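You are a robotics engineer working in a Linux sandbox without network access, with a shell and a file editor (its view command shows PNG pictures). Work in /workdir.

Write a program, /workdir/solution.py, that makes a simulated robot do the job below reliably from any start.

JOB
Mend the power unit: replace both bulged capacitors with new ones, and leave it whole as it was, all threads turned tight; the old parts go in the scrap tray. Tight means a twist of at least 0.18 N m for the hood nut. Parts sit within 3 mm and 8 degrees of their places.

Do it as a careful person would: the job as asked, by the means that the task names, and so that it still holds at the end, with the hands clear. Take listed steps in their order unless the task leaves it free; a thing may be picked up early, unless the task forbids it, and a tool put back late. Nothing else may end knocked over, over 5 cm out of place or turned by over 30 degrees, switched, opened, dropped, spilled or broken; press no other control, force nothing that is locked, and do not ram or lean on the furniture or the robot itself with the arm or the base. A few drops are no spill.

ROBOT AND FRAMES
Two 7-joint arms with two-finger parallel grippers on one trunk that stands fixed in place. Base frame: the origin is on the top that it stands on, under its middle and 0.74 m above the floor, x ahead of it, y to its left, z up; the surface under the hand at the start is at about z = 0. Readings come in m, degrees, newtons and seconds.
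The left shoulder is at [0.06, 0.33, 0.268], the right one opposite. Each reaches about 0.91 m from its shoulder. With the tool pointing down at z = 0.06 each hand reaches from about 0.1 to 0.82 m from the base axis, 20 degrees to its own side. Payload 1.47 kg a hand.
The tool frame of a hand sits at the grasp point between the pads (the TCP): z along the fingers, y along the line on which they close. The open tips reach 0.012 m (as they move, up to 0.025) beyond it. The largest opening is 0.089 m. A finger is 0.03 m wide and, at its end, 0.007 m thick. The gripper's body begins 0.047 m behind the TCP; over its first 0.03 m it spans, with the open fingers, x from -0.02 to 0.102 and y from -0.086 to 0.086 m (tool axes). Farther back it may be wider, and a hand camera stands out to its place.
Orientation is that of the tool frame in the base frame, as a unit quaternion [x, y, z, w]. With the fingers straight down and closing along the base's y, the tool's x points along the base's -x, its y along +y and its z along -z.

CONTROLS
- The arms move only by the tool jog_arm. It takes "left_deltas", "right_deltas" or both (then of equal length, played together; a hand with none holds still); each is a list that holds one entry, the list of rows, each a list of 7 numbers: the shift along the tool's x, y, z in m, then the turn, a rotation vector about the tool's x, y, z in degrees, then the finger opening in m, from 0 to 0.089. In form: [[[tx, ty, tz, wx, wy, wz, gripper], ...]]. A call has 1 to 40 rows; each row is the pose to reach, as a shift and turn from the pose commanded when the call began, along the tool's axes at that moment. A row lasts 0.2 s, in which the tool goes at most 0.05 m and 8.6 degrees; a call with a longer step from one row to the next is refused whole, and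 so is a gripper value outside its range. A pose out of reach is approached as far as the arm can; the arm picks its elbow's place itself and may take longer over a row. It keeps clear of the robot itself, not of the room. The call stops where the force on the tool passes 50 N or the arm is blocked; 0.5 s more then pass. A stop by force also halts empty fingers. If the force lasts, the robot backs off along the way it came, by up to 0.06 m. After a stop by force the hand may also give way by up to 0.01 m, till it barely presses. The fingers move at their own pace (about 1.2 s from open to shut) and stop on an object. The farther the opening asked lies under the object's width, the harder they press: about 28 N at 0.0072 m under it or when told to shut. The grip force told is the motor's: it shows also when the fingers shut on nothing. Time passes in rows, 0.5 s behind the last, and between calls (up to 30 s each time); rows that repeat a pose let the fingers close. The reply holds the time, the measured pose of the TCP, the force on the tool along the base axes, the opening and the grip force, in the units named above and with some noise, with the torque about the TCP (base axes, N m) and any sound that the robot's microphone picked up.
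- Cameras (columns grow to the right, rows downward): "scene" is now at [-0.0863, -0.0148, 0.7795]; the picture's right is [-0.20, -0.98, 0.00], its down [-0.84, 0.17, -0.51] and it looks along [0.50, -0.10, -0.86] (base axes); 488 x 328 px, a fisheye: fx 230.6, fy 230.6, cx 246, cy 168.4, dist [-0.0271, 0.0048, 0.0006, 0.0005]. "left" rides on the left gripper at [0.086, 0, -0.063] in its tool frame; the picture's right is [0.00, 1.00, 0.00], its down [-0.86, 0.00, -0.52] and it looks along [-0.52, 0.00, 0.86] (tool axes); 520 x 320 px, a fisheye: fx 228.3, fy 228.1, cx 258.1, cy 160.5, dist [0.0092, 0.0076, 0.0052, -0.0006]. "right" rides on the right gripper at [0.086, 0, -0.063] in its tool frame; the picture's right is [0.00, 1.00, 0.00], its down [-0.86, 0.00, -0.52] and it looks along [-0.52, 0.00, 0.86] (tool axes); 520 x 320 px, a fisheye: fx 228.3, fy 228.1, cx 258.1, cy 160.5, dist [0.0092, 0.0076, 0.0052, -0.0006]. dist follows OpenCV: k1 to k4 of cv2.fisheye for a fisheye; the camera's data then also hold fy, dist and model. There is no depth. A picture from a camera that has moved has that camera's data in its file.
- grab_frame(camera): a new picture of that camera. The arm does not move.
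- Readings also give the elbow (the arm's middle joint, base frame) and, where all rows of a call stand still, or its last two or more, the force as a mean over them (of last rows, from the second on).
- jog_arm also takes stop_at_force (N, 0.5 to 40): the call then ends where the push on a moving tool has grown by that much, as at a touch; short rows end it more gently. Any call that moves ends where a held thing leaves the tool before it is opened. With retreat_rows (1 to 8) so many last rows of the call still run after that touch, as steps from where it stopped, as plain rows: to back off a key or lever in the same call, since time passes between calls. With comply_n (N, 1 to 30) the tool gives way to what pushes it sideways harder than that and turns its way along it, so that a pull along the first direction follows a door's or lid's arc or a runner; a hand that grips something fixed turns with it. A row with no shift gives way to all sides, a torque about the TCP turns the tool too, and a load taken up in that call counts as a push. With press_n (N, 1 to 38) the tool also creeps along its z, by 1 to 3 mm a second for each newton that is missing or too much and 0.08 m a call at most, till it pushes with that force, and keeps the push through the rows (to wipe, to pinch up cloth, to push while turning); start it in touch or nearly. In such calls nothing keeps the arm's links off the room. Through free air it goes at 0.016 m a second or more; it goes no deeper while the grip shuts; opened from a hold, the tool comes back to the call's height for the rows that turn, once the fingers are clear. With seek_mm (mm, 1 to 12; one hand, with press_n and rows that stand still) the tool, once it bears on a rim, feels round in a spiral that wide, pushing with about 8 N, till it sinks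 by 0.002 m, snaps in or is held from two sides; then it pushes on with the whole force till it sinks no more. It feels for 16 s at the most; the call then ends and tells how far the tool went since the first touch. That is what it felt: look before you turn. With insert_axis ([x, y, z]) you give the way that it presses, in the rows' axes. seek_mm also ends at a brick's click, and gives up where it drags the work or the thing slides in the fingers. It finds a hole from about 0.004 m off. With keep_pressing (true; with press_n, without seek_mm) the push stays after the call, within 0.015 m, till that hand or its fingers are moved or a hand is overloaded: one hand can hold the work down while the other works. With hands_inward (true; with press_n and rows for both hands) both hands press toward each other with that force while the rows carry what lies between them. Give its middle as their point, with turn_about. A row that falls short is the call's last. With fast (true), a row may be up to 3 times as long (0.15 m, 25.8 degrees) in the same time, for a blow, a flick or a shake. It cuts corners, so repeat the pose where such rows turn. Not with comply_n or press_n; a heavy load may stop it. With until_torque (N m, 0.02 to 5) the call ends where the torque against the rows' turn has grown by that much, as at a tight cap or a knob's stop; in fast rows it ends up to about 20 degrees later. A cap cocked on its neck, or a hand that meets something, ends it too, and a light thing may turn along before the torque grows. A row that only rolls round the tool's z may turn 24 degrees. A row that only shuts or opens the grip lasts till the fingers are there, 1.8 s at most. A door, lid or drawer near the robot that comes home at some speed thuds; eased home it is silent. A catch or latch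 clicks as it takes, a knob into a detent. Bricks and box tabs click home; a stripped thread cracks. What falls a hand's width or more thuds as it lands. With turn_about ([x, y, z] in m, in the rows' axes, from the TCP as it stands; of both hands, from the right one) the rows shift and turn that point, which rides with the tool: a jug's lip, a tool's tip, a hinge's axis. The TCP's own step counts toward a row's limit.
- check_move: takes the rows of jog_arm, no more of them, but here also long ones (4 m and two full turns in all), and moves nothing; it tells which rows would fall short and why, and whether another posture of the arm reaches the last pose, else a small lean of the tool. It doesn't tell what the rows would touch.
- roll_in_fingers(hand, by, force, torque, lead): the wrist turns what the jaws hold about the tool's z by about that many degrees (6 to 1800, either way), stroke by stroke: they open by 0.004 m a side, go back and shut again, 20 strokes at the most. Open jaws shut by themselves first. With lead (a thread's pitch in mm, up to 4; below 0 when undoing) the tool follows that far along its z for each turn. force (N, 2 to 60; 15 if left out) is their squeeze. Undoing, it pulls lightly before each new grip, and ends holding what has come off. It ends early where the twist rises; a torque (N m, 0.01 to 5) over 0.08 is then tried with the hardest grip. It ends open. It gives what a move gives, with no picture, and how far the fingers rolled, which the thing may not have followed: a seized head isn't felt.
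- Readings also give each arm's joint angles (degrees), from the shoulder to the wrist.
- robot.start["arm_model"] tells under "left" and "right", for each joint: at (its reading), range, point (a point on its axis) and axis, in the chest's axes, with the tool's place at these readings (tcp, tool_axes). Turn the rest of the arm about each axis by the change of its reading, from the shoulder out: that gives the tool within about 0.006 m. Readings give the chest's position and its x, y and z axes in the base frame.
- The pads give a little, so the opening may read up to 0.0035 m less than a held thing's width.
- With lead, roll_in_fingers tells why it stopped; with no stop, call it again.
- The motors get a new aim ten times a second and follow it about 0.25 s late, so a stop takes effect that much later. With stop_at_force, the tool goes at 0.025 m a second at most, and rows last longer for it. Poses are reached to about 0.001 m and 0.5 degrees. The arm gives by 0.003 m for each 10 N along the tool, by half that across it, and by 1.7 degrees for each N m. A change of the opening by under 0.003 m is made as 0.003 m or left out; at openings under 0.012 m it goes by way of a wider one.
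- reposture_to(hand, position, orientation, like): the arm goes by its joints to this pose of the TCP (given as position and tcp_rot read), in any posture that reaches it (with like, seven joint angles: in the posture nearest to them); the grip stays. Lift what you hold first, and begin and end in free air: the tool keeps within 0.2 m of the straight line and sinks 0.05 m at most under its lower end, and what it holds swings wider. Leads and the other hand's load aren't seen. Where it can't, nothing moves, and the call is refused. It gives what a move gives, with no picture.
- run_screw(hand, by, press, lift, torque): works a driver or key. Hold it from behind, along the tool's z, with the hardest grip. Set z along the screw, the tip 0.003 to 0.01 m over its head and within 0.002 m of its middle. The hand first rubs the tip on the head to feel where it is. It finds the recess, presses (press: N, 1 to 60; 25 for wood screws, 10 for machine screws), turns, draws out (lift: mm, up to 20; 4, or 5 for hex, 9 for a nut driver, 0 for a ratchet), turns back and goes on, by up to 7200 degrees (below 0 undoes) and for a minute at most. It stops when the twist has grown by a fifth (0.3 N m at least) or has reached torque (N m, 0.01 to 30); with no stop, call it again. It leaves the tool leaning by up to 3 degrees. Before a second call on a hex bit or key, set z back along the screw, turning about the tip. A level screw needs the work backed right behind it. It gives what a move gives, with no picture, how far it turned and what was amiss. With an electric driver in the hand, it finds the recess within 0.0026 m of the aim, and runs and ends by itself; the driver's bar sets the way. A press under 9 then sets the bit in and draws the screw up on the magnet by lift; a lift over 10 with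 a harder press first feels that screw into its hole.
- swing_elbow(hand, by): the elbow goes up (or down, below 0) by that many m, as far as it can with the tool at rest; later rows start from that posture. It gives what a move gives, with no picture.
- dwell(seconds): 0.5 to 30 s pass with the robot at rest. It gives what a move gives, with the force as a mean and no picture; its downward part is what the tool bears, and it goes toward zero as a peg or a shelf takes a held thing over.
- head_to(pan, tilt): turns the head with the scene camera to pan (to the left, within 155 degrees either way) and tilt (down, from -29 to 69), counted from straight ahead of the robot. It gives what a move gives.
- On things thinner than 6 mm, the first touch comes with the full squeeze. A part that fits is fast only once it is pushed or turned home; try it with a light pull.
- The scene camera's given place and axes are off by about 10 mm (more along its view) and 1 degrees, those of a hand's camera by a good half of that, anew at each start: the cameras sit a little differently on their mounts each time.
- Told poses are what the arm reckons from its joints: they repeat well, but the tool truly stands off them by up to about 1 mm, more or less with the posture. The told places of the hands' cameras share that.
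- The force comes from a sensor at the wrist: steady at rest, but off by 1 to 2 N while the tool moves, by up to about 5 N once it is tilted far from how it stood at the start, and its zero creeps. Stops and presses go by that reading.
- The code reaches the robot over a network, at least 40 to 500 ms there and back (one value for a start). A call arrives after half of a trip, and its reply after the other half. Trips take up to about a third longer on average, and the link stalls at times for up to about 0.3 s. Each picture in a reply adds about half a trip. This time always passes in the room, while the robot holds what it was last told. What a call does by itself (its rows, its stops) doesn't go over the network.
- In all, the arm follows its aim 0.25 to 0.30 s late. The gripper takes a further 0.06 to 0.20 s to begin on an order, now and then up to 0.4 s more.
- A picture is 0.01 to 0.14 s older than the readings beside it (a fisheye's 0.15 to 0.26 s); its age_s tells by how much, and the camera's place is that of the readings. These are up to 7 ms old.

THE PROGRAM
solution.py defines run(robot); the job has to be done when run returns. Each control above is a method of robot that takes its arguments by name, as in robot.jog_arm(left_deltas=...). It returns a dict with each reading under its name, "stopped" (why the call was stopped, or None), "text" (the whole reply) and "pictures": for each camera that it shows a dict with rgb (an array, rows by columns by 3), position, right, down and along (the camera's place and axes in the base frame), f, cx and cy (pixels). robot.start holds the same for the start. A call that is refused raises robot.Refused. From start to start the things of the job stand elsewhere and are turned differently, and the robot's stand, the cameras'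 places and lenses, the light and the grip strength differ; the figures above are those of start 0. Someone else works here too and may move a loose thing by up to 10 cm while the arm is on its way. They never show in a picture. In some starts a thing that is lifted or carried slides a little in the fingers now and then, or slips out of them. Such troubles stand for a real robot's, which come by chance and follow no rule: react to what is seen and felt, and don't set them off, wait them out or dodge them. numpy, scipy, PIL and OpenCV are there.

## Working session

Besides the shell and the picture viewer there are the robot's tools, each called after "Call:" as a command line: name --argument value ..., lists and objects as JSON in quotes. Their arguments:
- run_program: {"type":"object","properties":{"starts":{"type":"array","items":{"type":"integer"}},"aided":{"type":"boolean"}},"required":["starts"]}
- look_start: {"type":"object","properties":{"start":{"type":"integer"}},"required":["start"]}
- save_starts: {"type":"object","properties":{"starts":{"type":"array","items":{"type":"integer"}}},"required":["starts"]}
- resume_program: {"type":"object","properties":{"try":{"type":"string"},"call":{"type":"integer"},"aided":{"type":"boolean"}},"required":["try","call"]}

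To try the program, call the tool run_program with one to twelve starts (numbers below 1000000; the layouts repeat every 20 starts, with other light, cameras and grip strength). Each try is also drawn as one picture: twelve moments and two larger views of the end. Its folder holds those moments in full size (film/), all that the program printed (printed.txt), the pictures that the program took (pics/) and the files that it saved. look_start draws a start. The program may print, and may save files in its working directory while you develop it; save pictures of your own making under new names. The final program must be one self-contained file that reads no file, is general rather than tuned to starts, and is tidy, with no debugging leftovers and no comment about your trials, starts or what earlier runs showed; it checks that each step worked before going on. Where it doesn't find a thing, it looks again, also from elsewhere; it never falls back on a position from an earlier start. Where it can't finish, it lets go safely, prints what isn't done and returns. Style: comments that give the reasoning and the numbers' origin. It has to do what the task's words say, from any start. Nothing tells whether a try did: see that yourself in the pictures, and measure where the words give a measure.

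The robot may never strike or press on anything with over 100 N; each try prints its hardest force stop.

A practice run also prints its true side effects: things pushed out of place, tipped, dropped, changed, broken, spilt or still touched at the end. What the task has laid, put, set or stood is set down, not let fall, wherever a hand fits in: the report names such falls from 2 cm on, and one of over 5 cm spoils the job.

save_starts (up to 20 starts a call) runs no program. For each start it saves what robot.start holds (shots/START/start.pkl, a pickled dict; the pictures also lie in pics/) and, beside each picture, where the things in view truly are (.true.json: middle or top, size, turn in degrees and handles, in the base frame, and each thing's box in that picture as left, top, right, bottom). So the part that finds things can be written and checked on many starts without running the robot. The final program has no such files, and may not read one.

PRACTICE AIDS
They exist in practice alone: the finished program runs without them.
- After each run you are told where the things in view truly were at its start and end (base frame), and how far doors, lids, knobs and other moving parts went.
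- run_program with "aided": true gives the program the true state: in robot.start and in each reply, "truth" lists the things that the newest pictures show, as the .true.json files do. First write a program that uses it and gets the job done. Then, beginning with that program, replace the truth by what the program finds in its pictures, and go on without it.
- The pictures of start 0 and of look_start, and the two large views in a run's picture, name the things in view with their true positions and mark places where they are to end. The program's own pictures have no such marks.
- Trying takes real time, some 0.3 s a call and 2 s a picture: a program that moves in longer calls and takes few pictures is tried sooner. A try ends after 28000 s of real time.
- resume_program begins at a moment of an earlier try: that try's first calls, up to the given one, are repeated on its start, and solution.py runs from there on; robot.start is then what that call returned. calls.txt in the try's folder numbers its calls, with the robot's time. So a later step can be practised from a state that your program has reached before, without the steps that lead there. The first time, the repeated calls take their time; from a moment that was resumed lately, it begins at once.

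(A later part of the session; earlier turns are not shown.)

View /workdir/view/s0_scene.png

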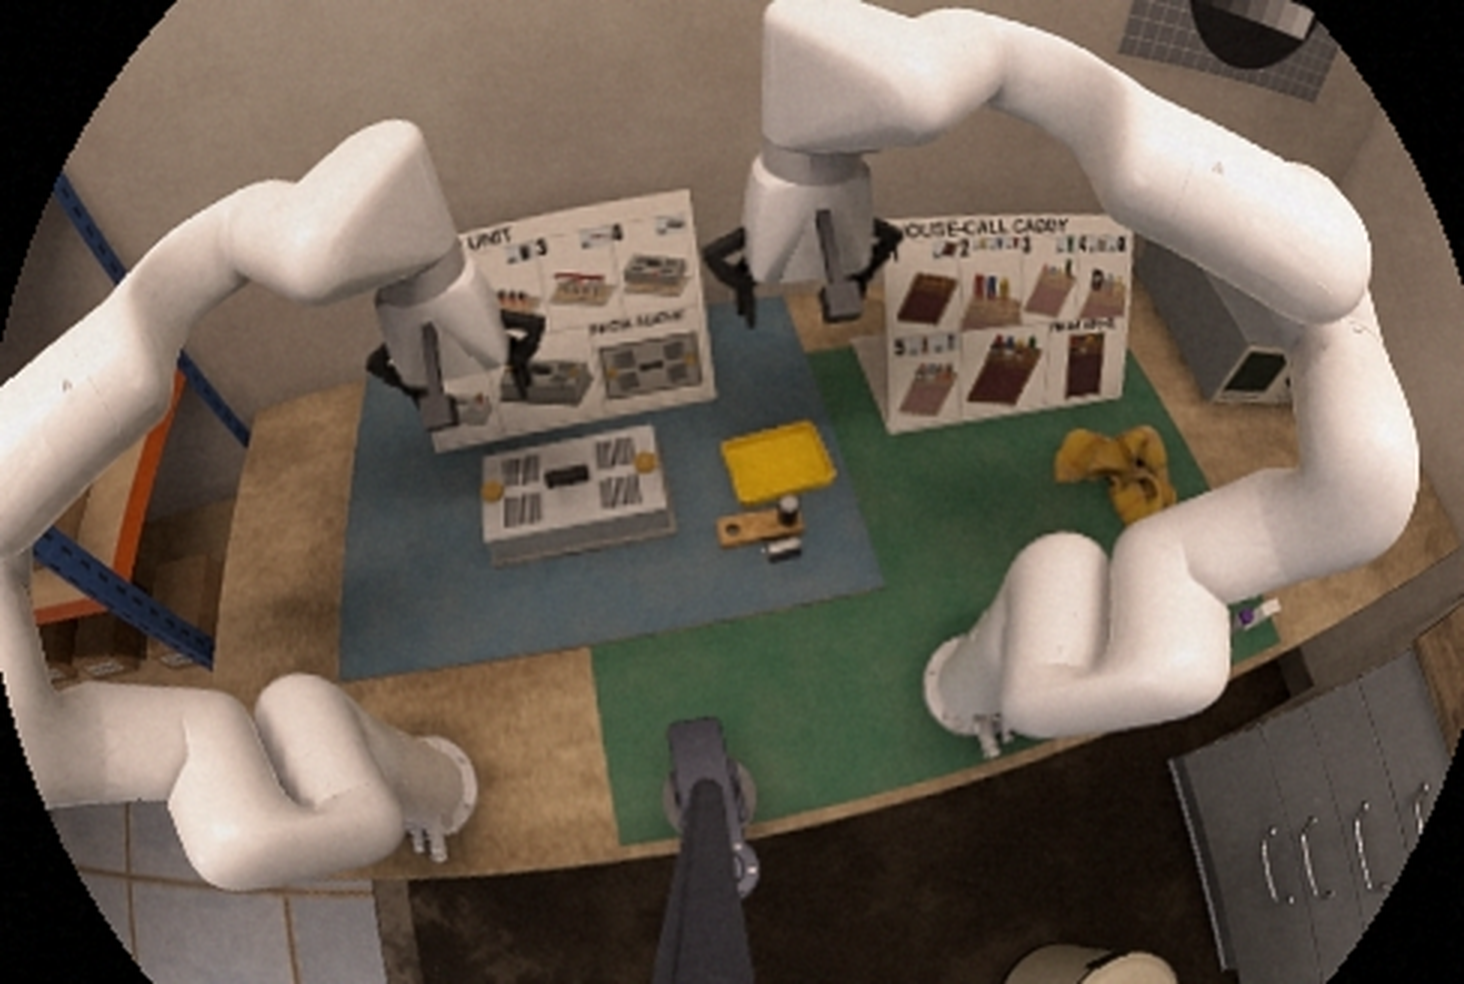

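View /workdir/view/s0_right.png

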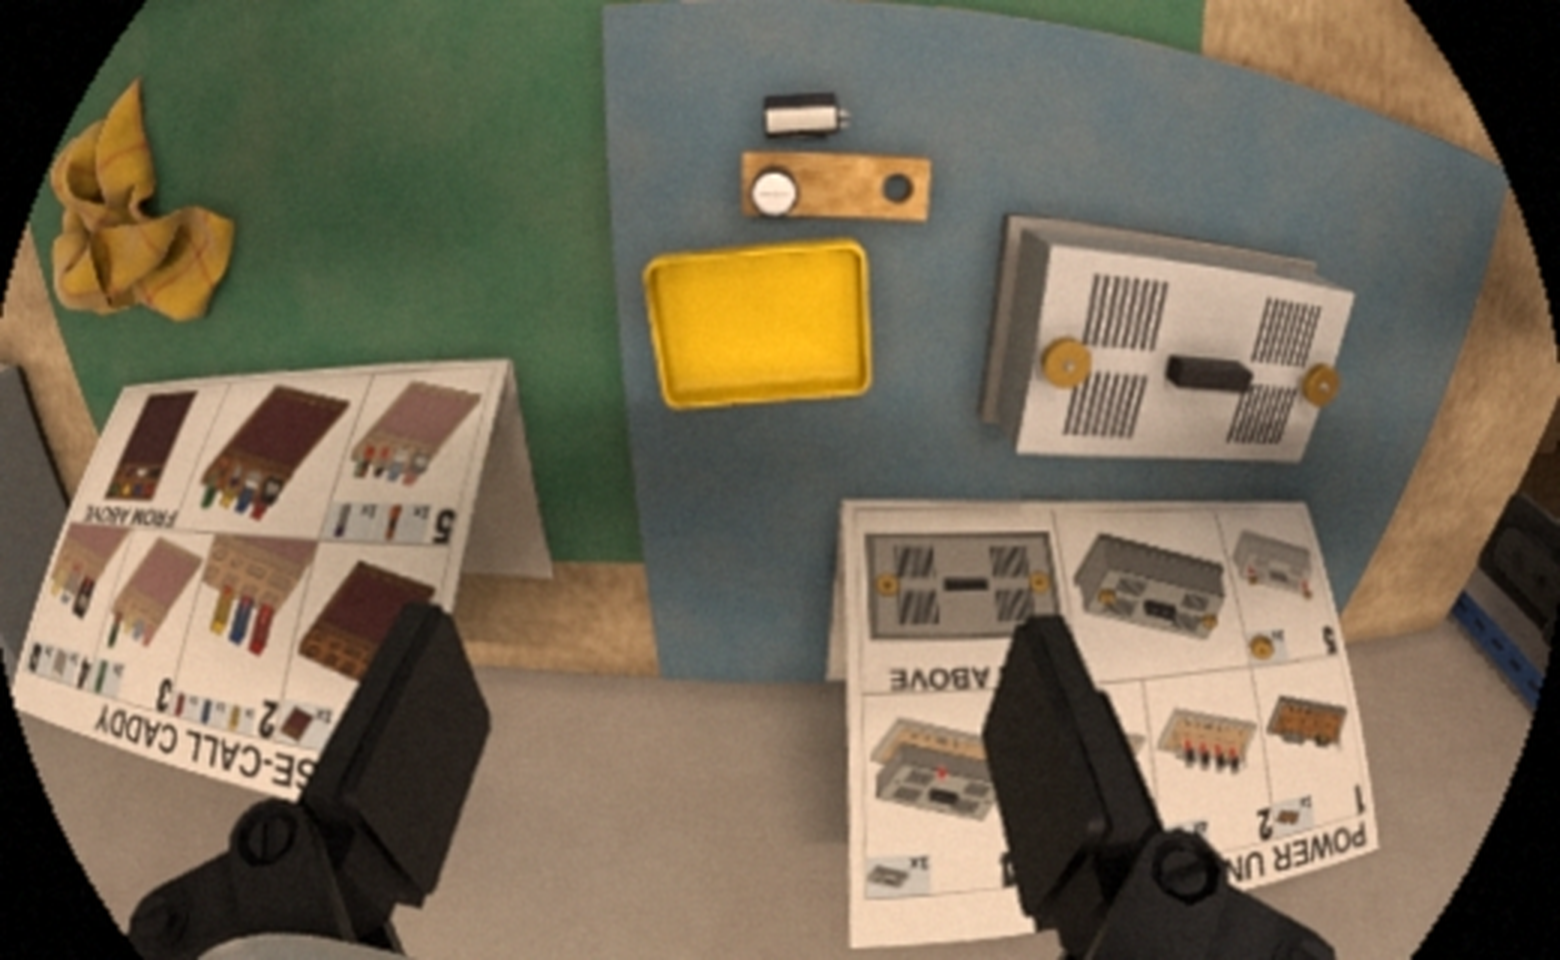

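```bash
cd /workdir; python3 -c "
import json,glob,pickle
for i in range(20):
    th={}
    for c in ['scene','left','right']:
        for t in json.load(open(f'shots/{i}/pics/000_{c}.true.json'))['things']:
            th[(t['name'],tuple(t.get('centre',t.get('top'))))]=t
    s=pickle.load(open(f'shots/{i}/start.pkl','rb'))
    print('---',i,s['left_position'],s['right_position'],s['head pan, tilt'])
    for k in sorted(th):
        t=th[k]
        if k[0] in('scrap',): continue
        print('   ',k,t['size'],t['yaw'],t.get('tilt'),t.get('foot_top_z'))
"
```

```text
--- 0 [0.3632, 0.1466, 0.3093] [0.355, -0.165, 0.3579] [-11.3, 59.2]
    ('capacitor', (0.278, -0.143, 0.02)) [0.025, 0.025, 0.047] 4.0 90 [0.006, 0.035]
    ('capacitor', (0.319, -0.16, 0.041)) [0.025, 0.025, 0.047] -90.0 0 [0.017, 0.064]
    ('hood nut', (0.399, 0.002, 0.083)) [0.026, 0.026, 0.013] -90.0 0 [0.077, 0.09]
    ('hood nut', (0.399, 0.198, 0.083)) [0.026, 0.026, 0.013] -90.0 0 [0.077, 0.09]
    ('power job board', (0.474, 0.1, 0.012)) [0.72, 0.53, 0.024] -90.0 0 [0.0, 0.024]
    ('power unit', (0.399, 0.1, 0.05)) [0.244, 0.138, 0.084] -90.0 0 [0.008, 0.092]
    ('power unit leaflet', (0.635, 0.1, 0.141)) [0.42, 0.193, 0.265] -90.0 0 [0.008, 0.273]
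    ('scrap tray', (0.405, -0.168, 0.02)) [0.13, 0.096, 0.024] 96.0 0 [0.008, 0.032]
    ('vented hood', (0.399, 0.1, 0.062)) [0.228, 0.126, 0.071] -90.0 0 [0.026, 0.097]
--- 1 [0.357, 0.1604, 0.3169] [0.421, -0.1941, 0.3007] [-12.6, 40.5]
    ('capacitor', (0.269, -0.13, 0.02)) [0.025, 0.025, 0.047] -45.0 90 [0.006, 0.035]
    ('capacitor', (0.319, -0.21, 0.041)) [0.025, 0.025, 0.047] -90.0 0 [0.017, 0.064]
    ('hood nut', (0.399, -0.048, 0.083)) [0.026, 0.026, 0.013] -90.0 0 [0.077, 0.09]
    ('hood nut', (0.399, 0.148, 0.083)) [0.026, 0.026, 0.013] -90.0 0 [0.077, 0.09]
    ('power job board', (0.474, 0.05, 0.012)) [0.72, 0.53, 0.024] -90.0 0 [0.0, 0.024]
    ('power unit', (0.399, 0.05, 0.05)) [0.244, 0.138, 0.084] -90.0 0 [0.008, 0.092]
    ('power unit leaflet', (0.635, 0.05, 0.141)) [0.42, 0.193, 0.265] -90.0 0 [0.008, 0.273]
    ('scrap tray', (0.397, -0.24, 0.02)) [0.13, 0.096, 0.024] -95.0 0 [0.008, 0.032]
    ('vented hood', (0.399, 0.05, 0.062)) [0.228, 0.126, 0.071] -90.0 0 [0.026, 0.097]
--- 2 [0.4029, 0.228, 0.2723] [0.4301, -0.1707, 0.2656] [-23.0, 68.8]
    ('caddy leaflet', (0.529, -0.55, 0.133)) [0.42, 0.193, 0.265] -90.0 0 [0.0, 0.265]
    ('capacitor', (0.244, -0.046, 0.02)) [0.025, 0.025, 0.047] 2.0 90 [0.006, 0.035]
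    ('capacitor', (0.373, -0.139, 0.02)) [0.025, 0.025, 0.047] -28.0 90 [0.006, 0.035]
    ('hood nut', (0.399, 0.002, 0.083)) [0.026, 0.026, 0.013] -90.0 0 [0.077, 0.09]
    ('hood nut', (0.399, 0.198, 0.083)) [0.026, 0.026, 0.013] -90.0 0 [0.077, 0.09]
    ('power job board', (0.474, 0.1, 0.012)) [0.72, 0.53, 0.024] -90.0 0 [0.0, 0.024]
    ('power unit', (0.399, 0.1, 0.05)) [0.244, 0.138, 0.084] -90.0 0 [0.008, 0.092]
    ('power unit leaflet', (0.635, 0.1, 0.141)) [0.42, 0.193, 0.265] -90.0 0 [0.008, 0.273]
    ('scrap tray', (0.325, -0.244, 0.02)) [0.13, 0.096, 0.024] -7.0 0 [0.008, 0.032]
    ('vented hood', (0.399, 0.1, 0.062)) [0.228, 0.126, 0.071] -90.0 0 [0.026, 0.097]
--- 3 [0.3366, 0.2007, 0.361] [0.3799, -0.0935, 0.2947] [30.2, 51.6]
    ('capacitor', (0.25, -0.004, 0.02)) [0.025, 0.025, 0.047] -162.0 90 [0.006, 0.035]
    ('capacitor', (0.356, -0.242, 0.02)) [0.025, 0.025, 0.047] 90.0 90 [0.006, 0.035]
    ('hood nut', (0.399, 0.002, 0.083)) [0.026, 0.026, 0.013] -90.0 0 [0.077, 0.09]
    ('hood nut', (0.399, 0.198, 0.083)) [0.026, 0.026, 0.013] -90.0 0 [0.077, 0.09]
    ('power job board', (0.474, 0.1, 0.012)) [0.72, 0.53, 0.024] -90.0 0 [0.0, 0.024]
    ('power unit', (0.399, 0.1, 0.05)) [0.244, 0.138, 0.084] -90.0 0 [0.008, 0.092]
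    ('power unit leaflet', (0.635, 0.1, 0.141)) [0.42, 0.193, 0.265] -90.0 0 [0.008, 0.273]
    ('scrap tray', (0.434, -0.135, 0.02)) [0.13, 0.096, 0.024] -90.0 0 [0.008, 0.032]
    ('vented hood', (0.399, 0.1, 0.062)) [0.228, 0.126, 0.071] -90.0 0 [0.026, 0.097]
--- 4 [0.4557, 0.2012, 0.3143] [0.3734, -0.1176, 0.3368] [-4.6, 58.1]
    ('capacitor', (0.251, -0.112, 0.02)) [0.025, 0.025, 0.047] 134.0 90 [0.006, 0.035]
    ('capacitor', (0.355, -0.181, 0.021)) [0.025, 0.025, 0.047] 127.0 90 [0.008, 0.033]
    ('hood nut', (0.399, 0.002, 0.083)) [0.026, 0.026, 0.013] -90.0 0 [0.077, 0.09]
    ('hood nut', (0.399, 0.198, 0.083)) [0.026, 0.026, 0.013] -90.0 0 [0.077, 0.09]
    ('power job board', (0.474, 0.1, 0.012)) [0.72, 0.53, 0.024] -90.0 0 [0.0, 0.024]
    ('power unit', (0.399, 0.1, 0.05)) [0.244, 0.138, 0.084] -90.0 0 [0.008, 0.092]
    ('power unit leaflet', (0.635, 0.1, 0.141)) [0.42, 0.193, 0.265] -90.0 0 [0.008, 0.273]
    ('scrap tray', (0.434, -0.135, 0.02)) [0.13, 0.096, 0.024] -90.0 0 [0.008, 0.032]
    ('vented hood', (0.399, 0.1, 0.062)) [0.228, 0.126, 0.071] -90.0 0 [0.026, 0.097]
--- 5 [0.445, 0.266, 0.2627] [0.3791, -0.0988, 0.3187] [-7.8, 61.2]
    ('capacitor', (0.216, -0.093, 0.02)) [0.025, 0.025, 0.047] 45.0 90 [0.006, 0.035]
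    ('capacitor', (0.269, -0.11, 0.041)) [0.025, 0.025, 0.047] -90.0 0 [0.017, 0.064]
    ('hood nut', (0.349, 0.052, 0.083)) [0.026, 0.026, 0.013] -90.0 0 [0.077, 0.09]
    ('hood nut', (0.349, 0.248, 0.083)) [0.026, 0.026, 0.013] -90.0 0 [0.077, 0.09]
    ('power job board', (0.424, 0.15, 0.012)) [0.72, 0.53, 0.024] -90.0 0 [0.0, 0.024]
    ('power unit', (0.349, 0.15, 0.05)) [0.244, 0.138, 0.084] -90.0 0 [0.008, 0.092]
    ('power unit leaflet', (0.585, 0.15, 0.141)) [0.42, 0.193, 0.265] -90.0 0 [0.008, 0.273]
    ('scrap tray', (0.361, -0.146, 0.02)) [0.13, 0.096, 0.024] -178.0 0 [0.008, 0.032]
    ('vented hood', (0.349, 0.15, 0.062)) [0.228, 0.126, 0.071] -90.0 0 [0.026, 0.097]
--- 6 [0.4051, 0.3827, 0.2864] [0.3894, -0.042, 0.3088] [16.5, 41.9]
    ('capacitor', (0.21, -0.038, 0.02)) [0.025, 0.025, 0.047] 162.0 90 [0.006, 0.035]
    ('capacitor', (0.319, -0.052, 0.02)) [0.025, 0.025, 0.047] 22.0 90 [0.005, 0.035]
    ('hood nut', (0.349, 0.102, 0.083)) [0.026, 0.026, 0.013] -90.0 0 [0.077, 0.09]
    ('hood nut', (0.349, 0.298, 0.083)) [0.026, 0.026, 0.013] -90.0 0 [0.077, 0.09]
    ('power job board', (0.424, 0.2, 0.012)) [0.72, 0.53, 0.024] -90.0 0 [0.0, 0.024]
    ('power unit', (0.349, 0.2, 0.05)) [0.244, 0.138, 0.084] -90.0 0 [0.008, 0.092]
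    ('power unit leaflet', (0.585, 0.2, 0.141)) [0.42, 0.193, 0.265] -90.0 0 [0.008, 0.273]
    ('scrap tray', (0.384, -0.035, 0.02)) [0.13, 0.096, 0.024] -90.0 0 [0.008, 0.032]
    ('vented hood', (0.349, 0.2, 0.062)) [0.228, 0.126, 0.071] -90.0 0 [0.026, 0.097]
--- 7 [0.4128, 0.2089, 0.2703] [0.3635, -0.146, 0.3342] [34.8, 68.8]
    ('capacitor', (0.271, -0.136, 0.02)) [0.025, 0.025, 0.047] -20.0 90 [0.006, 0.035]
    ('capacitor', (0.321, -0.182, 0.041)) [0.025, 0.025, 0.047] -106.0 3 [0.016, 0.065]
    ('hood nut', (0.399, 0.002, 0.083)) [0.026, 0.026, 0.013] -90.0 0 [0.077, 0.09]
    ('hood nut', (0.399, 0.198, 0.083)) [0.026, 0.026, 0.013] -90.0 0 [0.077, 0.09]
    ('power job board', (0.474, 0.1, 0.012)) [0.72, 0.53, 0.024] -90.0 0 [0.0, 0.024]
    ('power unit', (0.399, 0.1, 0.05)) [0.244, 0.138, 0.084] -90.0 0 [0.008, 0.092]
    ('power unit leaflet', (0.635, 0.1, 0.141)) [0.42, 0.193, 0.265] -90.0 0 [0.008, 0.273]
    ('scrap tray', (0.422, -0.155, 0.02)) [0.13, 0.096, 0.024] 174.0 0 [0.008, 0.032]
    ('vented hood', (0.399, 0.1, 0.062)) [0.228, 0.126, 0.071] -90.0 0 [0.026, 0.097]
--- 8 [0.3477, 0.3058, 0.3596] [0.3887, -0.0464, 0.2825] [-9.1, 50.2]
    ('capacitor', (0.195, 0.076, 0.02)) [0.025, 0.025, 0.047] -119.0 90 [0.006, 0.035]
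    ('capacitor', (0.279, -0.21, 0.02)) [0.025, 0.025, 0.047] 146.0 90 [0.006, 0.035]
    ('hood nut', (0.349, 0.052, 0.083)) [0.026, 0.026, 0.013] -90.0 0 [0.077, 0.09]
    ('hood nut', (0.349, 0.248, 0.083)) [0.026, 0.026, 0.013] -90.0 0 [0.077, 0.09]
    ('power job board', (0.424, 0.15, 0.012)) [0.72, 0.53, 0.024] -90.0 0 [0.0, 0.024]
    ('power unit', (0.349, 0.15, 0.05)) [0.244, 0.138, 0.084] -90.0 0 [0.008, 0.092]
    ('power unit leaflet', (0.585, 0.15, 0.141)) [0.42, 0.193, 0.265] -90.0 0 [0.008, 0.273]
    ('scrap tray', (0.375, -0.102, 0.02)) [0.13, 0.096, 0.024] -26.0 0 [0.008, 0.032]
    ('vented hood', (0.349, 0.15, 0.062)) [0.228, 0.126, 0.071] -90.0 0 [0.026, 0.097]
--- 9 [0.4152, 0.2053, 0.3155] [0.3805, -0.0882, 0.3181] [6.1, 68.8]
    ('capacitor', (0.179, -0.098, 0.02)) [0.025, 0.025, 0.047] -95.0 90 [0.006, 0.035]
    ('capacitor', (0.269, -0.16, 0.041)) [0.025, 0.025, 0.047] -90.0 0 [0.017, 0.064]
    ('hood nut', (0.349, 0.002, 0.083)) [0.026, 0.026, 0.013] -90.0 0 [0.077, 0.09]
    ('hood nut', (0.349, 0.198, 0.083)) [0.026, 0.026, 0.013] -90.0 0 [0.077, 0.09]
    ('power job board', (0.424, 0.1, 0.012)) [0.72, 0.53, 0.024] -90.0 0 [0.0, 0.024]
    ('power unit', (0.349, 0.1, 0.05)) [0.244, 0.138, 0.084] -90.0 0 [0.008, 0.092]
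    ('power unit leaflet', (0.585, 0.1, 0.141)) [0.42, 0.193, 0.265] -90.0 0 [0.008, 0.273]
    ('scrap tray', (0.374, -0.172, 0.02)) [0.13, 0.096, 0.024] -23.0 0 [0.008, 0.032]
    ('vented hood', (0.349, 0.1, 0.062)) [0.228, 0.126, 0.071] -90.0 0 [0.026, 0.097]
--- 10 [0.4157, 0.2033, 0.2849] [0.4529, -0.0952, 0.2832] [-32.1, 57.6]
    ('capacitor', (0.266, -0.068, 0.02)) [0.025, 0.025, 0.047] -110.0 90 [0.006, 0.035]
    ('capacitor', (0.319, -0.16, 0.041)) [0.025, 0.025, 0.047] -90.0 0 [0.017, 0.064]
    ('hood nut', (0.399, 0.002, 0.083)) [0.026, 0.026, 0.013] -90.0 0 [0.077, 0.09]
    ('hood nut', (0.399, 0.198, 0.083)) [0.026, 0.026, 0.013] -90.0 0 [0.077, 0.09]
    ('power job board', (0.474, 0.1, 0.012)) [0.72, 0.53, 0.024] -90.0 0 [0.0, 0.024]
    ('power unit', (0.399, 0.1, 0.05)) [0.244, 0.138, 0.084] -90.0 0 [0.008, 0.092]
    ('power unit leaflet', (0.635, 0.1, 0.141)) [0.42, 0.193, 0.265] -90.0 0 [0.008, 0.273]
    ('scrap tray', (0.434, -0.135, 0.02)) [0.13, 0.096, 0.024] -90.0 0 [0.008, 0.032]
    ('vented hood', (0.399, 0.1, 0.062)) [0.228, 0.126, 0.071] -90.0 0 [0.026, 0.097]
--- 11 [0.458, 0.2099, 0.2641] [0.3645, -0.1438, 0.3443] [16.6, 37.4]
    ('capacitor', (0.267, 0.104, 0.02)) [0.025, 0.025, 0.047] 158.0 90 [0.006, 0.035]
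    ('capacitor', (0.363, -0.245, 0.02)) [0.025, 0.025, 0.047] 63.0 90 [0.006, 0.035]
    ('hood nut', (0.399, 0.002, 0.083)) [0.026, 0.026, 0.013] -90.0 0 [0.077, 0.09]
    ('hood nut', (0.399, 0.198, 0.083)) [0.026, 0.026, 0.013] -90.0 0 [0.077, 0.09]
    ('power job board', (0.474, 0.1, 0.012)) [0.72, 0.53, 0.024] -90.0 0 [0.0, 0.024]
    ('power unit', (0.399, 0.1, 0.05)) [0.244, 0.138, 0.084] -90.0 0 [0.008, 0.092]
    ('power unit leaflet', (0.635, 0.1, 0.141)) [0.42, 0.193, 0.265] -90.0 0 [0.008, 0.273]
    ('scrap tray', (0.434, -0.135, 0.02)) [0.13, 0.096, 0.024] -90.0 0 [0.008, 0.032]
    ('vented hood', (0.399, 0.1, 0.062)) [0.228, 0.126, 0.071] -90.0 0 [0.026, 0.097]
--- 12 [0.4053, 0.2801, 0.3264] [0.5374, -0.0336, 0.2552] [-18.3, 59.4]
    ('capacitor', (0.211, 0.068, 0.02)) [0.025, 0.025, 0.047] -158.0 90 [0.006, 0.035]
    ('capacitor', (0.269, -0.11, 0.041)) [0.025, 0.025, 0.047] -90.0 0 [0.017, 0.064]
    ('hood nut', (0.349, 0.052, 0.083)) [0.026, 0.026, 0.013] -90.0 0 [0.077, 0.09]
    ('hood nut', (0.349, 0.248, 0.083)) [0.026, 0.026, 0.013] -90.0 0 [0.077, 0.09]
    ('power job board', (0.424, 0.15, 0.012)) [0.72, 0.53, 0.024] -90.0 0 [0.0, 0.024]
    ('power unit', (0.349, 0.15, 0.05)) [0.244, 0.138, 0.084] -90.0 0 [0.008, 0.092]
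    ('power unit leaflet', (0.585, 0.15, 0.141)) [0.42, 0.193, 0.265] -90.0 0 [0.008, 0.273]
    ('scrap tray', (0.384, -0.085, 0.02)) [0.13, 0.096, 0.024] -90.0 0 [0.008, 0.032]
    ('vented hood', (0.349, 0.15, 0.062)) [0.228, 0.126, 0.071] -90.0 0 [0.026, 0.097]
--- 13 [0.4149, 0.2046, 0.3067] [0.3657, -0.1404, 0.32] [29.3, 68.8]
    ('capacitor', (0.231, -0.034, 0.02)) [0.025, 0.025, 0.047] 22.0 90 [0.006, 0.035]
    ('capacitor', (0.339, -0.237, 0.02)) [0.025, 0.025, 0.047] 91.0 90 [0.006, 0.035]
    ('hood nut', (0.399, 0.002, 0.083)) [0.026, 0.026, 0.013] -90.0 0 [0.077, 0.09]
    ('hood nut', (0.399, 0.198, 0.083)) [0.026, 0.026, 0.013] -90.0 0 [0.077, 0.09]
    ('power job board', (0.474, 0.1, 0.012)) [0.72, 0.53, 0.024] -90.0 0 [0.0, 0.024]
    ('power unit', (0.399, 0.1, 0.05)) [0.244, 0.138, 0.084] -90.0 0 [0.008, 0.092]
    ('power unit leaflet', (0.635, 0.1, 0.141)) [0.42, 0.193, 0.265] -90.0 0 [0.008, 0.273]
    ('scrap tray', (0.434, -0.135, 0.02)) [0.13, 0.096, 0.024] -90.0 0 [0.008, 0.032]
    ('vented hood', (0.399, 0.1, 0.062)) [0.228, 0.126, 0.071] -90.0 0 [0.026, 0.097]
--- 14 [0.4771, 0.4055, 0.3107] [0.5092, -0.0809, 0.3497] [-7.4, 61.8]
    ('capacitor', (0.249, -0.009, 0.02)) [0.025, 0.025, 0.047] 59.0 90 [0.006, 0.035]
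    ('capacitor', (0.319, -0.11, 0.041)) [0.025, 0.025, 0.047] -90.0 0 [0.017, 0.064]
    ('hood nut', (0.399, 0.052, 0.083)) [0.026, 0.026, 0.013] -90.0 0 [0.077, 0.09]
    ('hood nut', (0.399, 0.248, 0.083)) [0.026, 0.026, 0.013] -90.0 0 [0.077, 0.09]
    ('power job board', (0.474, 0.15, 0.012)) [0.72, 0.53, 0.024] -90.0 0 [0.0, 0.024]
    ('power unit', (0.399, 0.15, 0.05)) [0.244, 0.138, 0.084] -90.0 0 [0.008, 0.092]
    ('power unit leaflet', (0.635, 0.15, 0.141)) [0.42, 0.193, 0.265] -90.0 0 [0.008, 0.273]
    ('scrap tray', (0.434, -0.085, 0.02)) [0.13, 0.096, 0.024] -90.0 0 [0.008, 0.032]
    ('vented hood', (0.399, 0.15, 0.062)) [0.228, 0.126, 0.071] -90.0 0 [0.026, 0.097]
--- 15 [0.4121, 0.2111, 0.3245] [0.4344, -0.1603, 0.2953] [-22.0, 68.6]
    ('capacitor', (0.282, -0.115, 0.02)) [0.025, 0.025, 0.047] 5.0 90 [0.006, 0.035]
    ('capacitor', (0.357, -0.21, 0.02)) [0.025, 0.025, 0.047] -52.0 90 [0.006, 0.035]
    ('hood nut', (0.399, 0.002, 0.083)) [0.026, 0.026, 0.013] -90.0 0 [0.077, 0.09]
    ('hood nut', (0.399, 0.198, 0.083)) [0.026, 0.026, 0.013] -90.0 0 [0.077, 0.09]
    ('power job board', (0.474, 0.1, 0.012)) [0.72, 0.53, 0.024] -90.0 0 [0.0, 0.024]
    ('power unit', (0.399, 0.1, 0.05)) [0.244, 0.138, 0.084] -90.0 0 [0.008, 0.092]
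    ('power unit leaflet', (0.635, 0.1, 0.141)) [0.42, 0.193, 0.265] -90.0 0 [0.008, 0.273]
    ('scrap tray', (0.434, -0.135, 0.02)) [0.13, 0.096, 0.024] -90.0 0 [0.008, 0.032]
    ('vented hood', (0.399, 0.1, 0.062)) [0.228, 0.126, 0.071] -90.0 0 [0.026, 0.097]
--- 16 [0.3519, 0.3004, 0.3343] [0.3887, -0.0451, 0.3107] [-8.7, 45.7]
    ('capacitor', (0.299, 0.068, 0.02)) [0.025, 0.025, 0.047] 95.0 90 [0.003, 0.038]
    ('capacitor', (0.351, -0.129, 0.02)) [0.025, 0.025, 0.047] 142.0 90 [0.006, 0.035]
    ('hood nut', (0.399, 0.102, 0.083)) [0.026, 0.026, 0.013] -90.0 0 [0.077, 0.09]
    ('hood nut', (0.399, 0.298, 0.083)) [0.026, 0.026, 0.013] -90.0 0 [0.077, 0.09]
    ('power job board', (0.474, 0.2, 0.012)) [0.72, 0.53, 0.024] -90.0 0 [0.0, 0.024]
    ('power unit', (0.399, 0.2, 0.05)) [0.244, 0.138, 0.084] -90.0 0 [0.008, 0.092]
    ('power unit leaflet', (0.635, 0.2, 0.141)) [0.42, 0.193, 0.265] -90.0 0 [0.008, 0.273]
    ('scrap tray', (0.434, -0.035, 0.02)) [0.13, 0.096, 0.024] -90.0 0 [0.008, 0.032]
    ('vented hood', (0.399, 0.2, 0.062)) [0.228, 0.126, 0.071] -90.0 0 [0.026, 0.097]
--- 17 [0.422, 0.1899, 0.275] [0.4169, -0.2023, 0.3182] [-18.5, 68.8]
    ('capacitor', (0.259, -0.091, 0.02)) [0.025, 0.025, 0.047] 6.0 90 [0.006, 0.035]
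    ('capacitor', (0.314, -0.277, 0.02)) [0.025, 0.025, 0.047] 139.0 90 [0.006, 0.035]
    ('hood nut', (0.399, -0.048, 0.083)) [0.026, 0.026, 0.013] -90.0 0 [0.077, 0.09]
    ('hood nut', (0.399, 0.148, 0.083)) [0.026, 0.026, 0.013] -90.0 0 [0.077, 0.09]
    ('power job board', (0.474, 0.05, 0.012)) [0.72, 0.53, 0.024] -90.0 0 [0.0, 0.024]
    ('power unit', (0.399, 0.05, 0.05)) [0.244, 0.138, 0.084] -90.0 0 [0.008, 0.092]
    ('power unit leaflet', (0.635, 0.05, 0.141)) [0.42, 0.193, 0.265] -90.0 0 [0.008, 0.273]
    ('scrap tray', (0.416, -0.238, 0.02)) [0.13, 0.096, 0.024] 81.0 0 [0.008, 0.032]
    ('vented hood', (0.399, 0.05, 0.062)) [0.228, 0.126, 0.071] -90.0 0 [0.026, 0.097]
--- 18 [0.3644, 0.1441, 0.3379] [0.3642, -0.1443, 0.3359] [-38.9, 68.8]
    ('capacitor', (0.202, -0.157, 0.02)) [0.025, 0.025, 0.047] 28.0 90 [0.006, 0.035]
    ('capacitor', (0.264, -0.249, 0.025)) [0.025, 0.025, 0.047] -111.0 104 [0.005, 0.045]
    ('hood nut', (0.349, -0.048, 0.083)) [0.026, 0.026, 0.013] -90.0 0 [0.077, 0.09]
    ('hood nut', (0.349, 0.148, 0.083)) [0.026, 0.026, 0.013] -90.0 0 [0.077, 0.09]
    ('power job board', (0.424, 0.05, 0.012)) [0.72, 0.53, 0.024] -90.0 0 [0.0, 0.024]
    ('power unit', (0.349, 0.05, 0.05)) [0.244, 0.138, 0.084] -90.0 0 [0.008, 0.092]
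    ('power unit leaflet', (0.585, 0.05, 0.141)) [0.42, 0.193, 0.265] -90.0 0 [0.008, 0.273]
    ('scrap tray', (0.384, -0.185, 0.02)) [0.13, 0.096, 0.024] -90.0 0 [0.008, 0.032]
    ('vented hood', (0.349, 0.05, 0.062)) [0.228, 0.126, 0.071] -90.0 0 [0.026, 0.097]
--- 19 [0.4195, 0.1965, 0.2991] [0.3788, -0.0997, 0.3114] [24.6, 40.8]
    ('capacitor', (0.316, -0.248, 0.02)) [0.025, 0.025, 0.047] -168.0 90 [0.006, 0.035]
    ('capacitor', (0.319, -0.09, 0.041)) [0.025, 0.025, 0.047] -90.0 0 [0.017, 0.064]
    ('hood nut', (0.399, 0.002, 0.083)) [0.026, 0.026, 0.013] -90.0 0 [0.077, 0.09]
    ('hood nut', (0.399, 0.198, 0.083)) [0.026, 0.026, 0.013] -90.0 0 [0.077, 0.09]
    ('power job board', (0.474, 0.1, 0.012)) [0.72, 0.53, 0.024] -90.0 0 [0.0, 0.024]
    ('power unit', (0.399, 0.1, 0.05)) [0.244, 0.138, 0.084] -90.0 0 [0.008, 0.092]
    ('power unit leaflet', (0.635, 0.1, 0.141)) [0.42, 0.193, 0.265] -90.0 0 [0.008, 0.273]
    ('scrap tray', (0.412, -0.147, 0.02)) [0.13, 0.096, 0.024] 108.0 0 [0.008, 0.032]
    ('vented hood', (0.399, 0.1, 0.062)) [0.228, 0.126, 0.071] -90.0 0 [0.026, 0.097]
```

```bash
cd /workdir; python3 -c "
from PIL import Image, ImageDraw
for part,rng in enumerate([range(0,10),range(10,20)]):
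    M=Image.new('RGB',(520*3,320*4))
    for k,i in enumerate(rng):
        im=Image.open(f'shots/{i}/pics/000_right.png').rotate(180); ImageDraw.Draw(im).text((5,5),str(i),fill=(255,255,0))
        M.paste(im,((k%3)*520,(k//3)*320))
    M.save(f'view/right_{part}.png')
"
```

```text
(no output)
```

View /workdir/view/right_0.png

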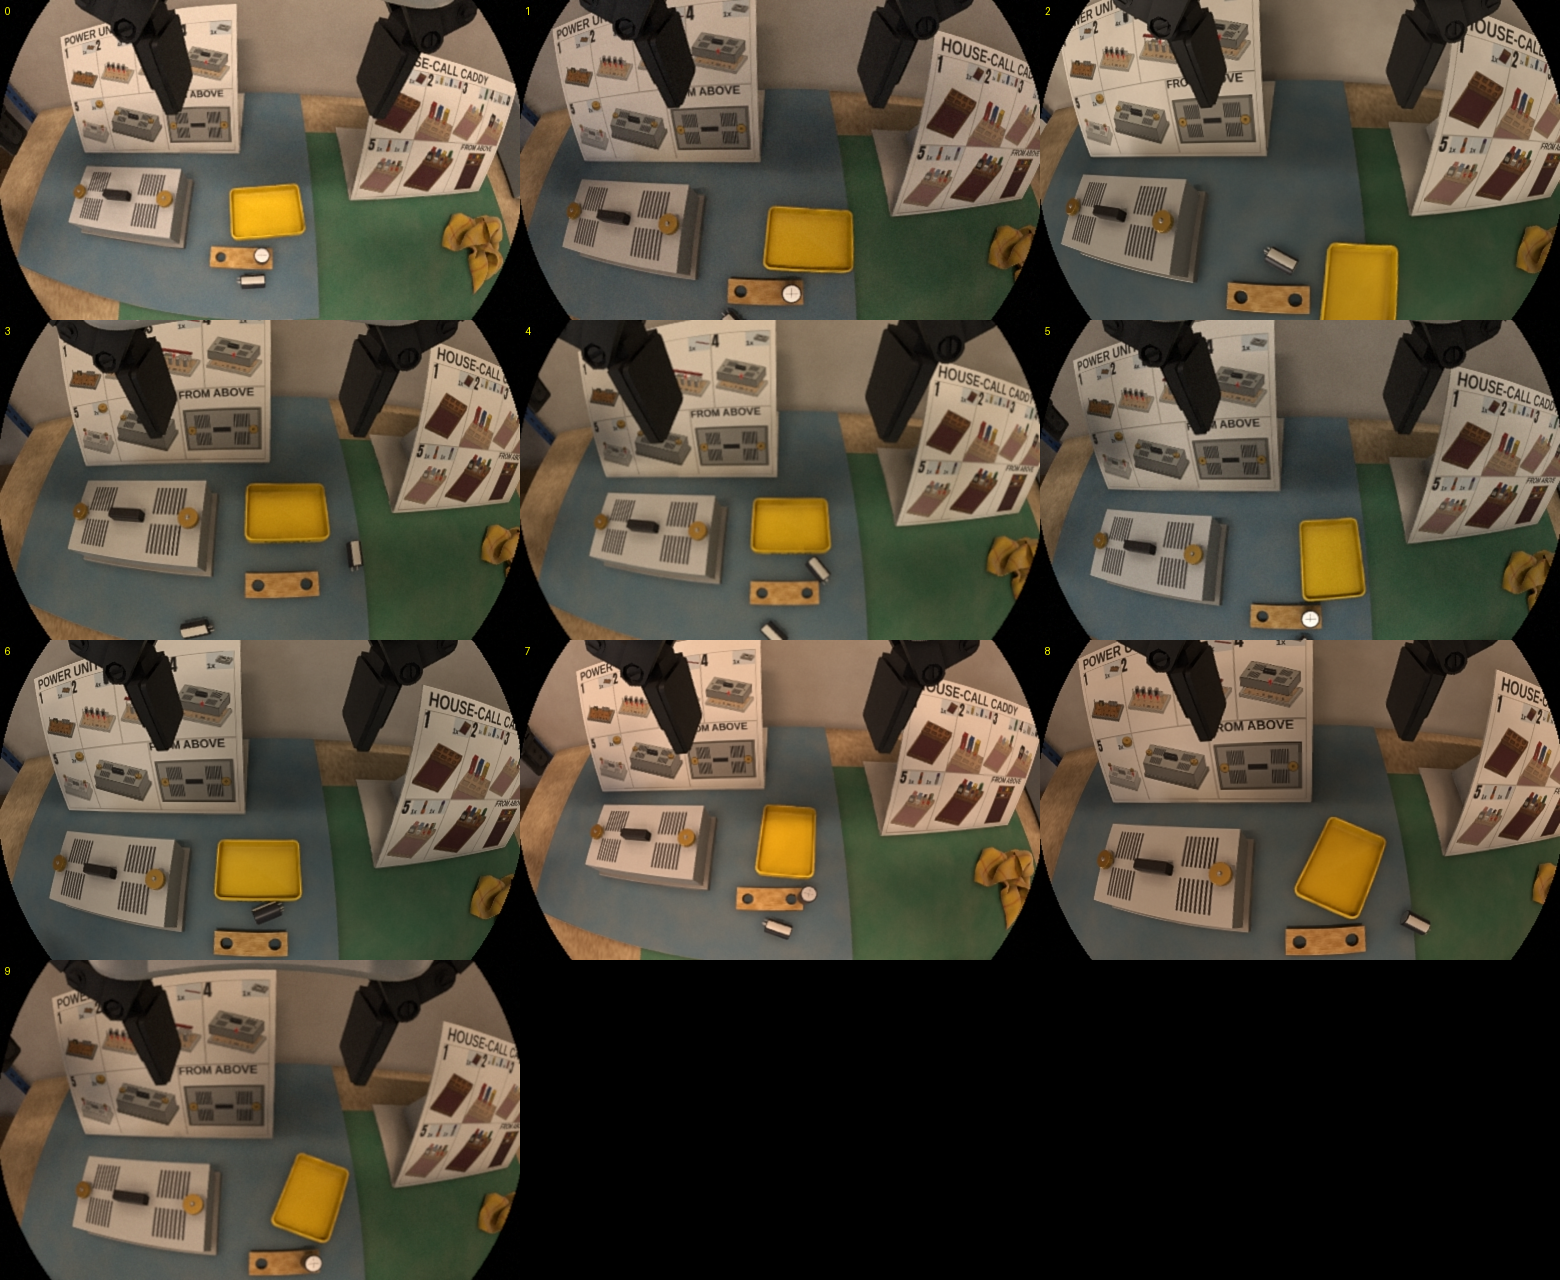

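View /workdir/view/right_1.png

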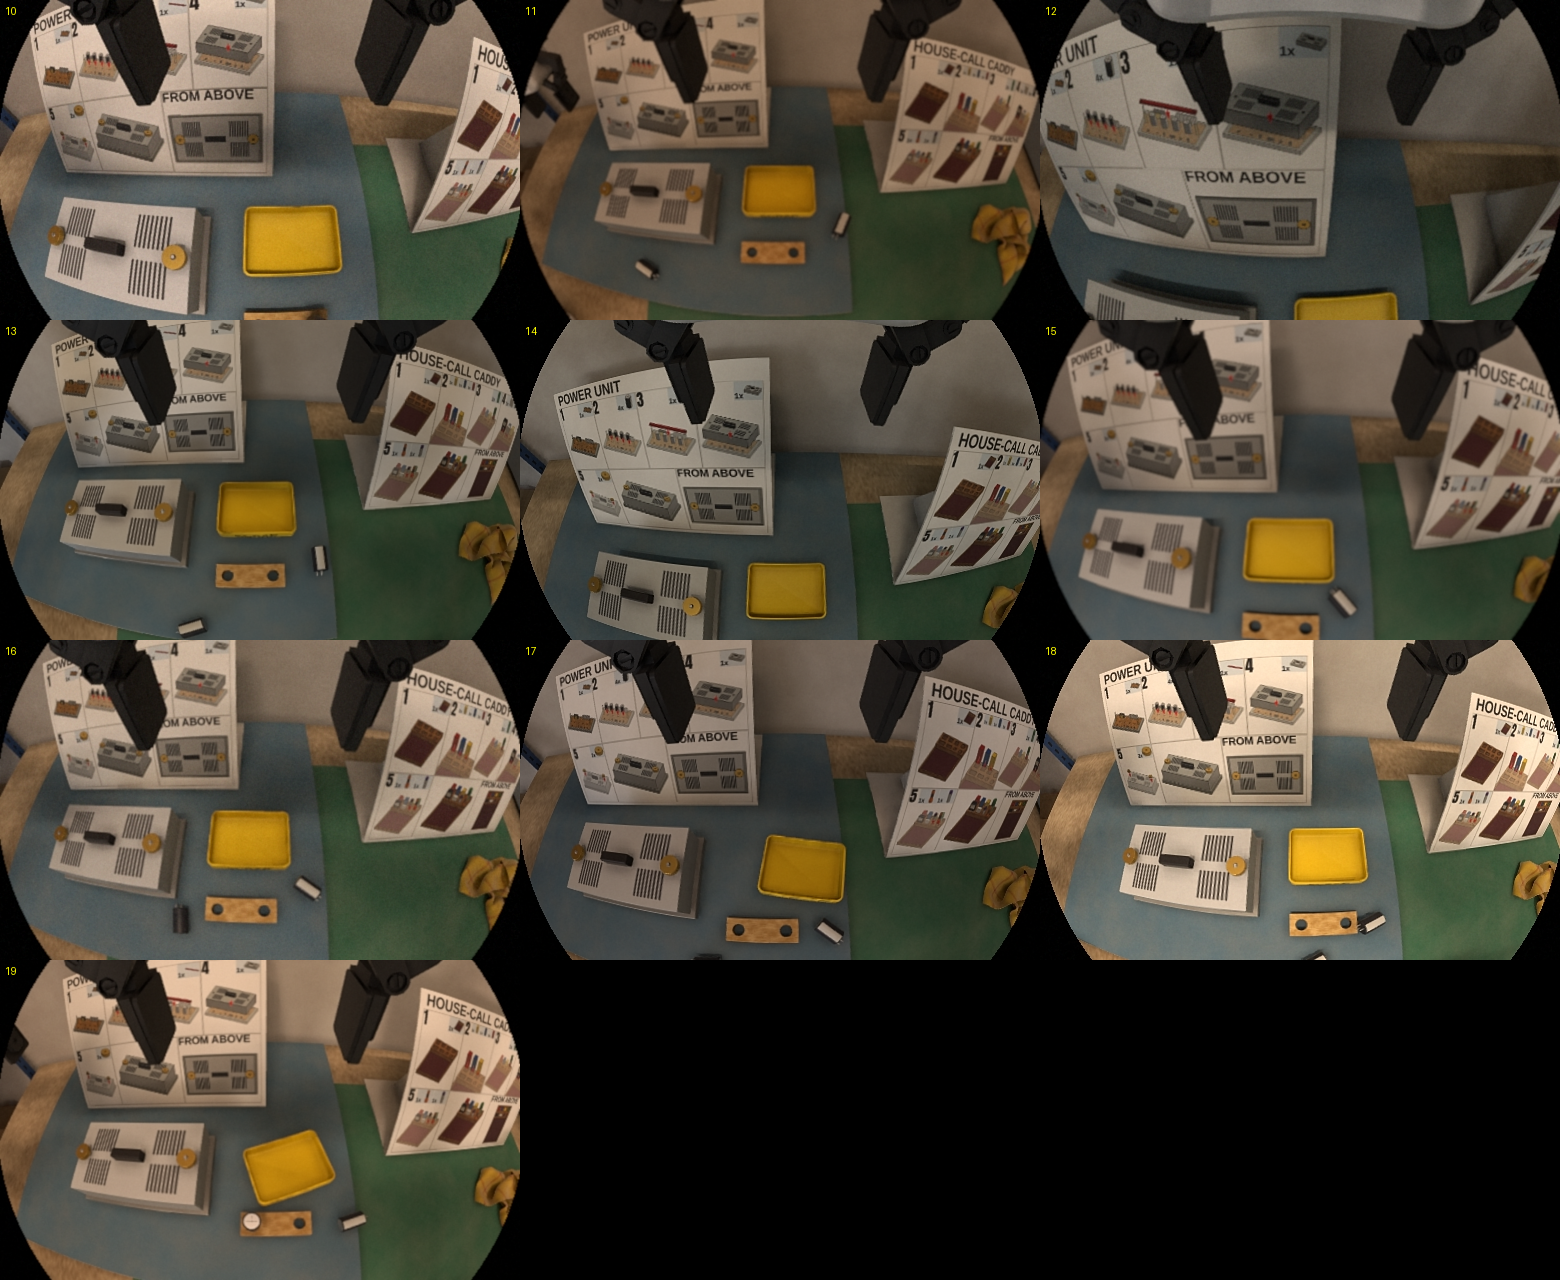

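```bash
cd /workdir; cat > dev/lib0.py <<'EOF'
import numpy as np, cv2, pickle, time
from scipy.spatial.transform import Rotation as Rot, Slerp

def rz(d): return Rot.from_euler('z', d, degrees=True).as_matrix()
def ry(d): return Rot.from_euler('y', d, degrees=True).as_matrix()
def rx(d): return Rot.from_euler('x', d, degrees=True).as_matrix()
DOWN = np.diag([-1., 1., -1.])
def down(yaw=0, pitch=0): return rz(yaw) @ ry(pitch) @ DOWN

class Hand:
    def __init__(s, bot, name):
        s.bot, s.name = bot, name
        s.grip = bot.last[name + '_gripper_width']
        s.grip = min(0.089, s.grip)
    @property
    def p(s): return np.array(s.bot.last[s.name + '_position'])
    @property
    def R(s): return Rot.from_quat(s.bot.last[s.name + '_tcp_rot']).as_matrix()
    @property
    def F(s): return np.array(s.bot.last[s.name + '_contact_force'])
    @property
    def T(s): return np.array(s.bot.last[s.name + '_wrist_torque'])
    @property
    def w(s): return s.bot.last[s.name + '_gripper_width']
    def st(s, tag=''):
        L = s.bot.last
        print(f"[{s.bot.n}] {tag} t={L['time_s']} p={s.p} z={np.round(s.R[:,2],3)} x={np.round(s.R[:,0],3)} F={s.F} T={s.T} w={s.w} gf={L[s.name+'_gripper_force']} q={L[s.name+'_joint angles']} stop={L['stopped']}")
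        extra=[l for l in L['text'].split('\n') if not l.startswith(('left_','right_','time_s','chest','head pan'))]
        if extra: print('     ', ' | '.join(extra)[:900])
    def jog(s, rows, **kw):
        r = s.bot.call('jog_arm', **{s.name + '_deltas': [[[float(v) for v in row] for row in rows]]}, **kw)
        s.grip = rows[-1][6]
        return r
    def rows(s, p, R, grip, step, rstep):
        p0, R0 = s.p, s.R
        d = R0.T @ (np.array(p) - p0); w = Rot.from_matrix(R0.T @ R).as_rotvec(degrees=True)
        n = int(max(1, np.ceil(np.linalg.norm(d) / step), np.ceil(np.linalg.norm(w) / rstep)))
        return [[*(d * k / n), *(w * k / n), grip] for k in range(1, n + 1)]
    def move(s, p=None, R=None, grip=None, step=0.04, rstep=8, hold=0, **kw):
        p = s.p if p is None else p; R = s.R if R is None else R
        grip = s.grip if grip is None else grip
        while True:
            rows = s.rows(p, R, grip, step, rstep)
            rows += [rows[-1]] * hold
            r = s.jog(rows[:40], **kw)
            if len(rows) <= 40 or r['stopped']: return r
    def setgrip(s, g, n=1): return s.jog([[0, 0, 0, 0, 0, 0, g]] * n)
    def pic(s): return s.bot.pic(s.name)

class Bot:
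    def __init__(s, robot):
        s.robot, s.last, s.n = robot, dict(robot.start), 0
        s.L, s.Rr = Hand(s, 'left'), Hand(s, 'right')
        s.k = 0
    def call(s, name, **kw):
        r = getattr(s.robot, name)(**kw); s.n += 1
        s.last.update(r)
        return r
    def pic(s, cam):
        r = s.call('grab_frame', camera=cam)
        return r['pictures'][cam]
EOF
cat > dev/mk.sh <<'EOF'
#!/bin/bash
# glue library and experiment into solution.py
cat "$@" > /workdir/solution.py
EOF
chmod +x dev/mk.sh
cat > dev/e1.py <<'EOF'
def run(robot):
    b = Bot(robot); L, R = b.L, b.Rr
    print([m for m in dir(robot) if not m.startswith('_')])
    r = R.move([0.32,-0.2,0.30], down()); R.st('r'); print(r.keys(), list(r['pictures'].keys())); print(r['text'])
    # leaflet
    for y in (0.2,0.1,0.0):
        for (x,z) in ((0.50,0.30),):
            L.move([x,y,z], down(0,-15)); L.st('leaf'); L.pic()
    L.move([0.40,0.2,0.25], down()); L.st(); L.pic()
    L.move([0.40,0.198,0.13], down()); L.st(); L.pic()
    L.move([0.40,0.1,0.15], down()); L.st(); L.pic()
    L.move([0.35,0.3,0.25], down()); L.st()
    R.move([0.30,-0.143,0.12], down()); R.st(); R.pic()
    R.move([0.278,-0.143,0.075], down()); R.st(); R.pic()
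    R.move([0.278,-0.143,0.085], down(-60)); R.st(); R.pic()
    R.move([0.278,-0.143,0.085], down(60)); R.st(); R.pic()
    print(b.last.get('truth'))
EOF
dev/mk.sh dev/lib0.py dev/e1.py
```

```text
(no output)
```

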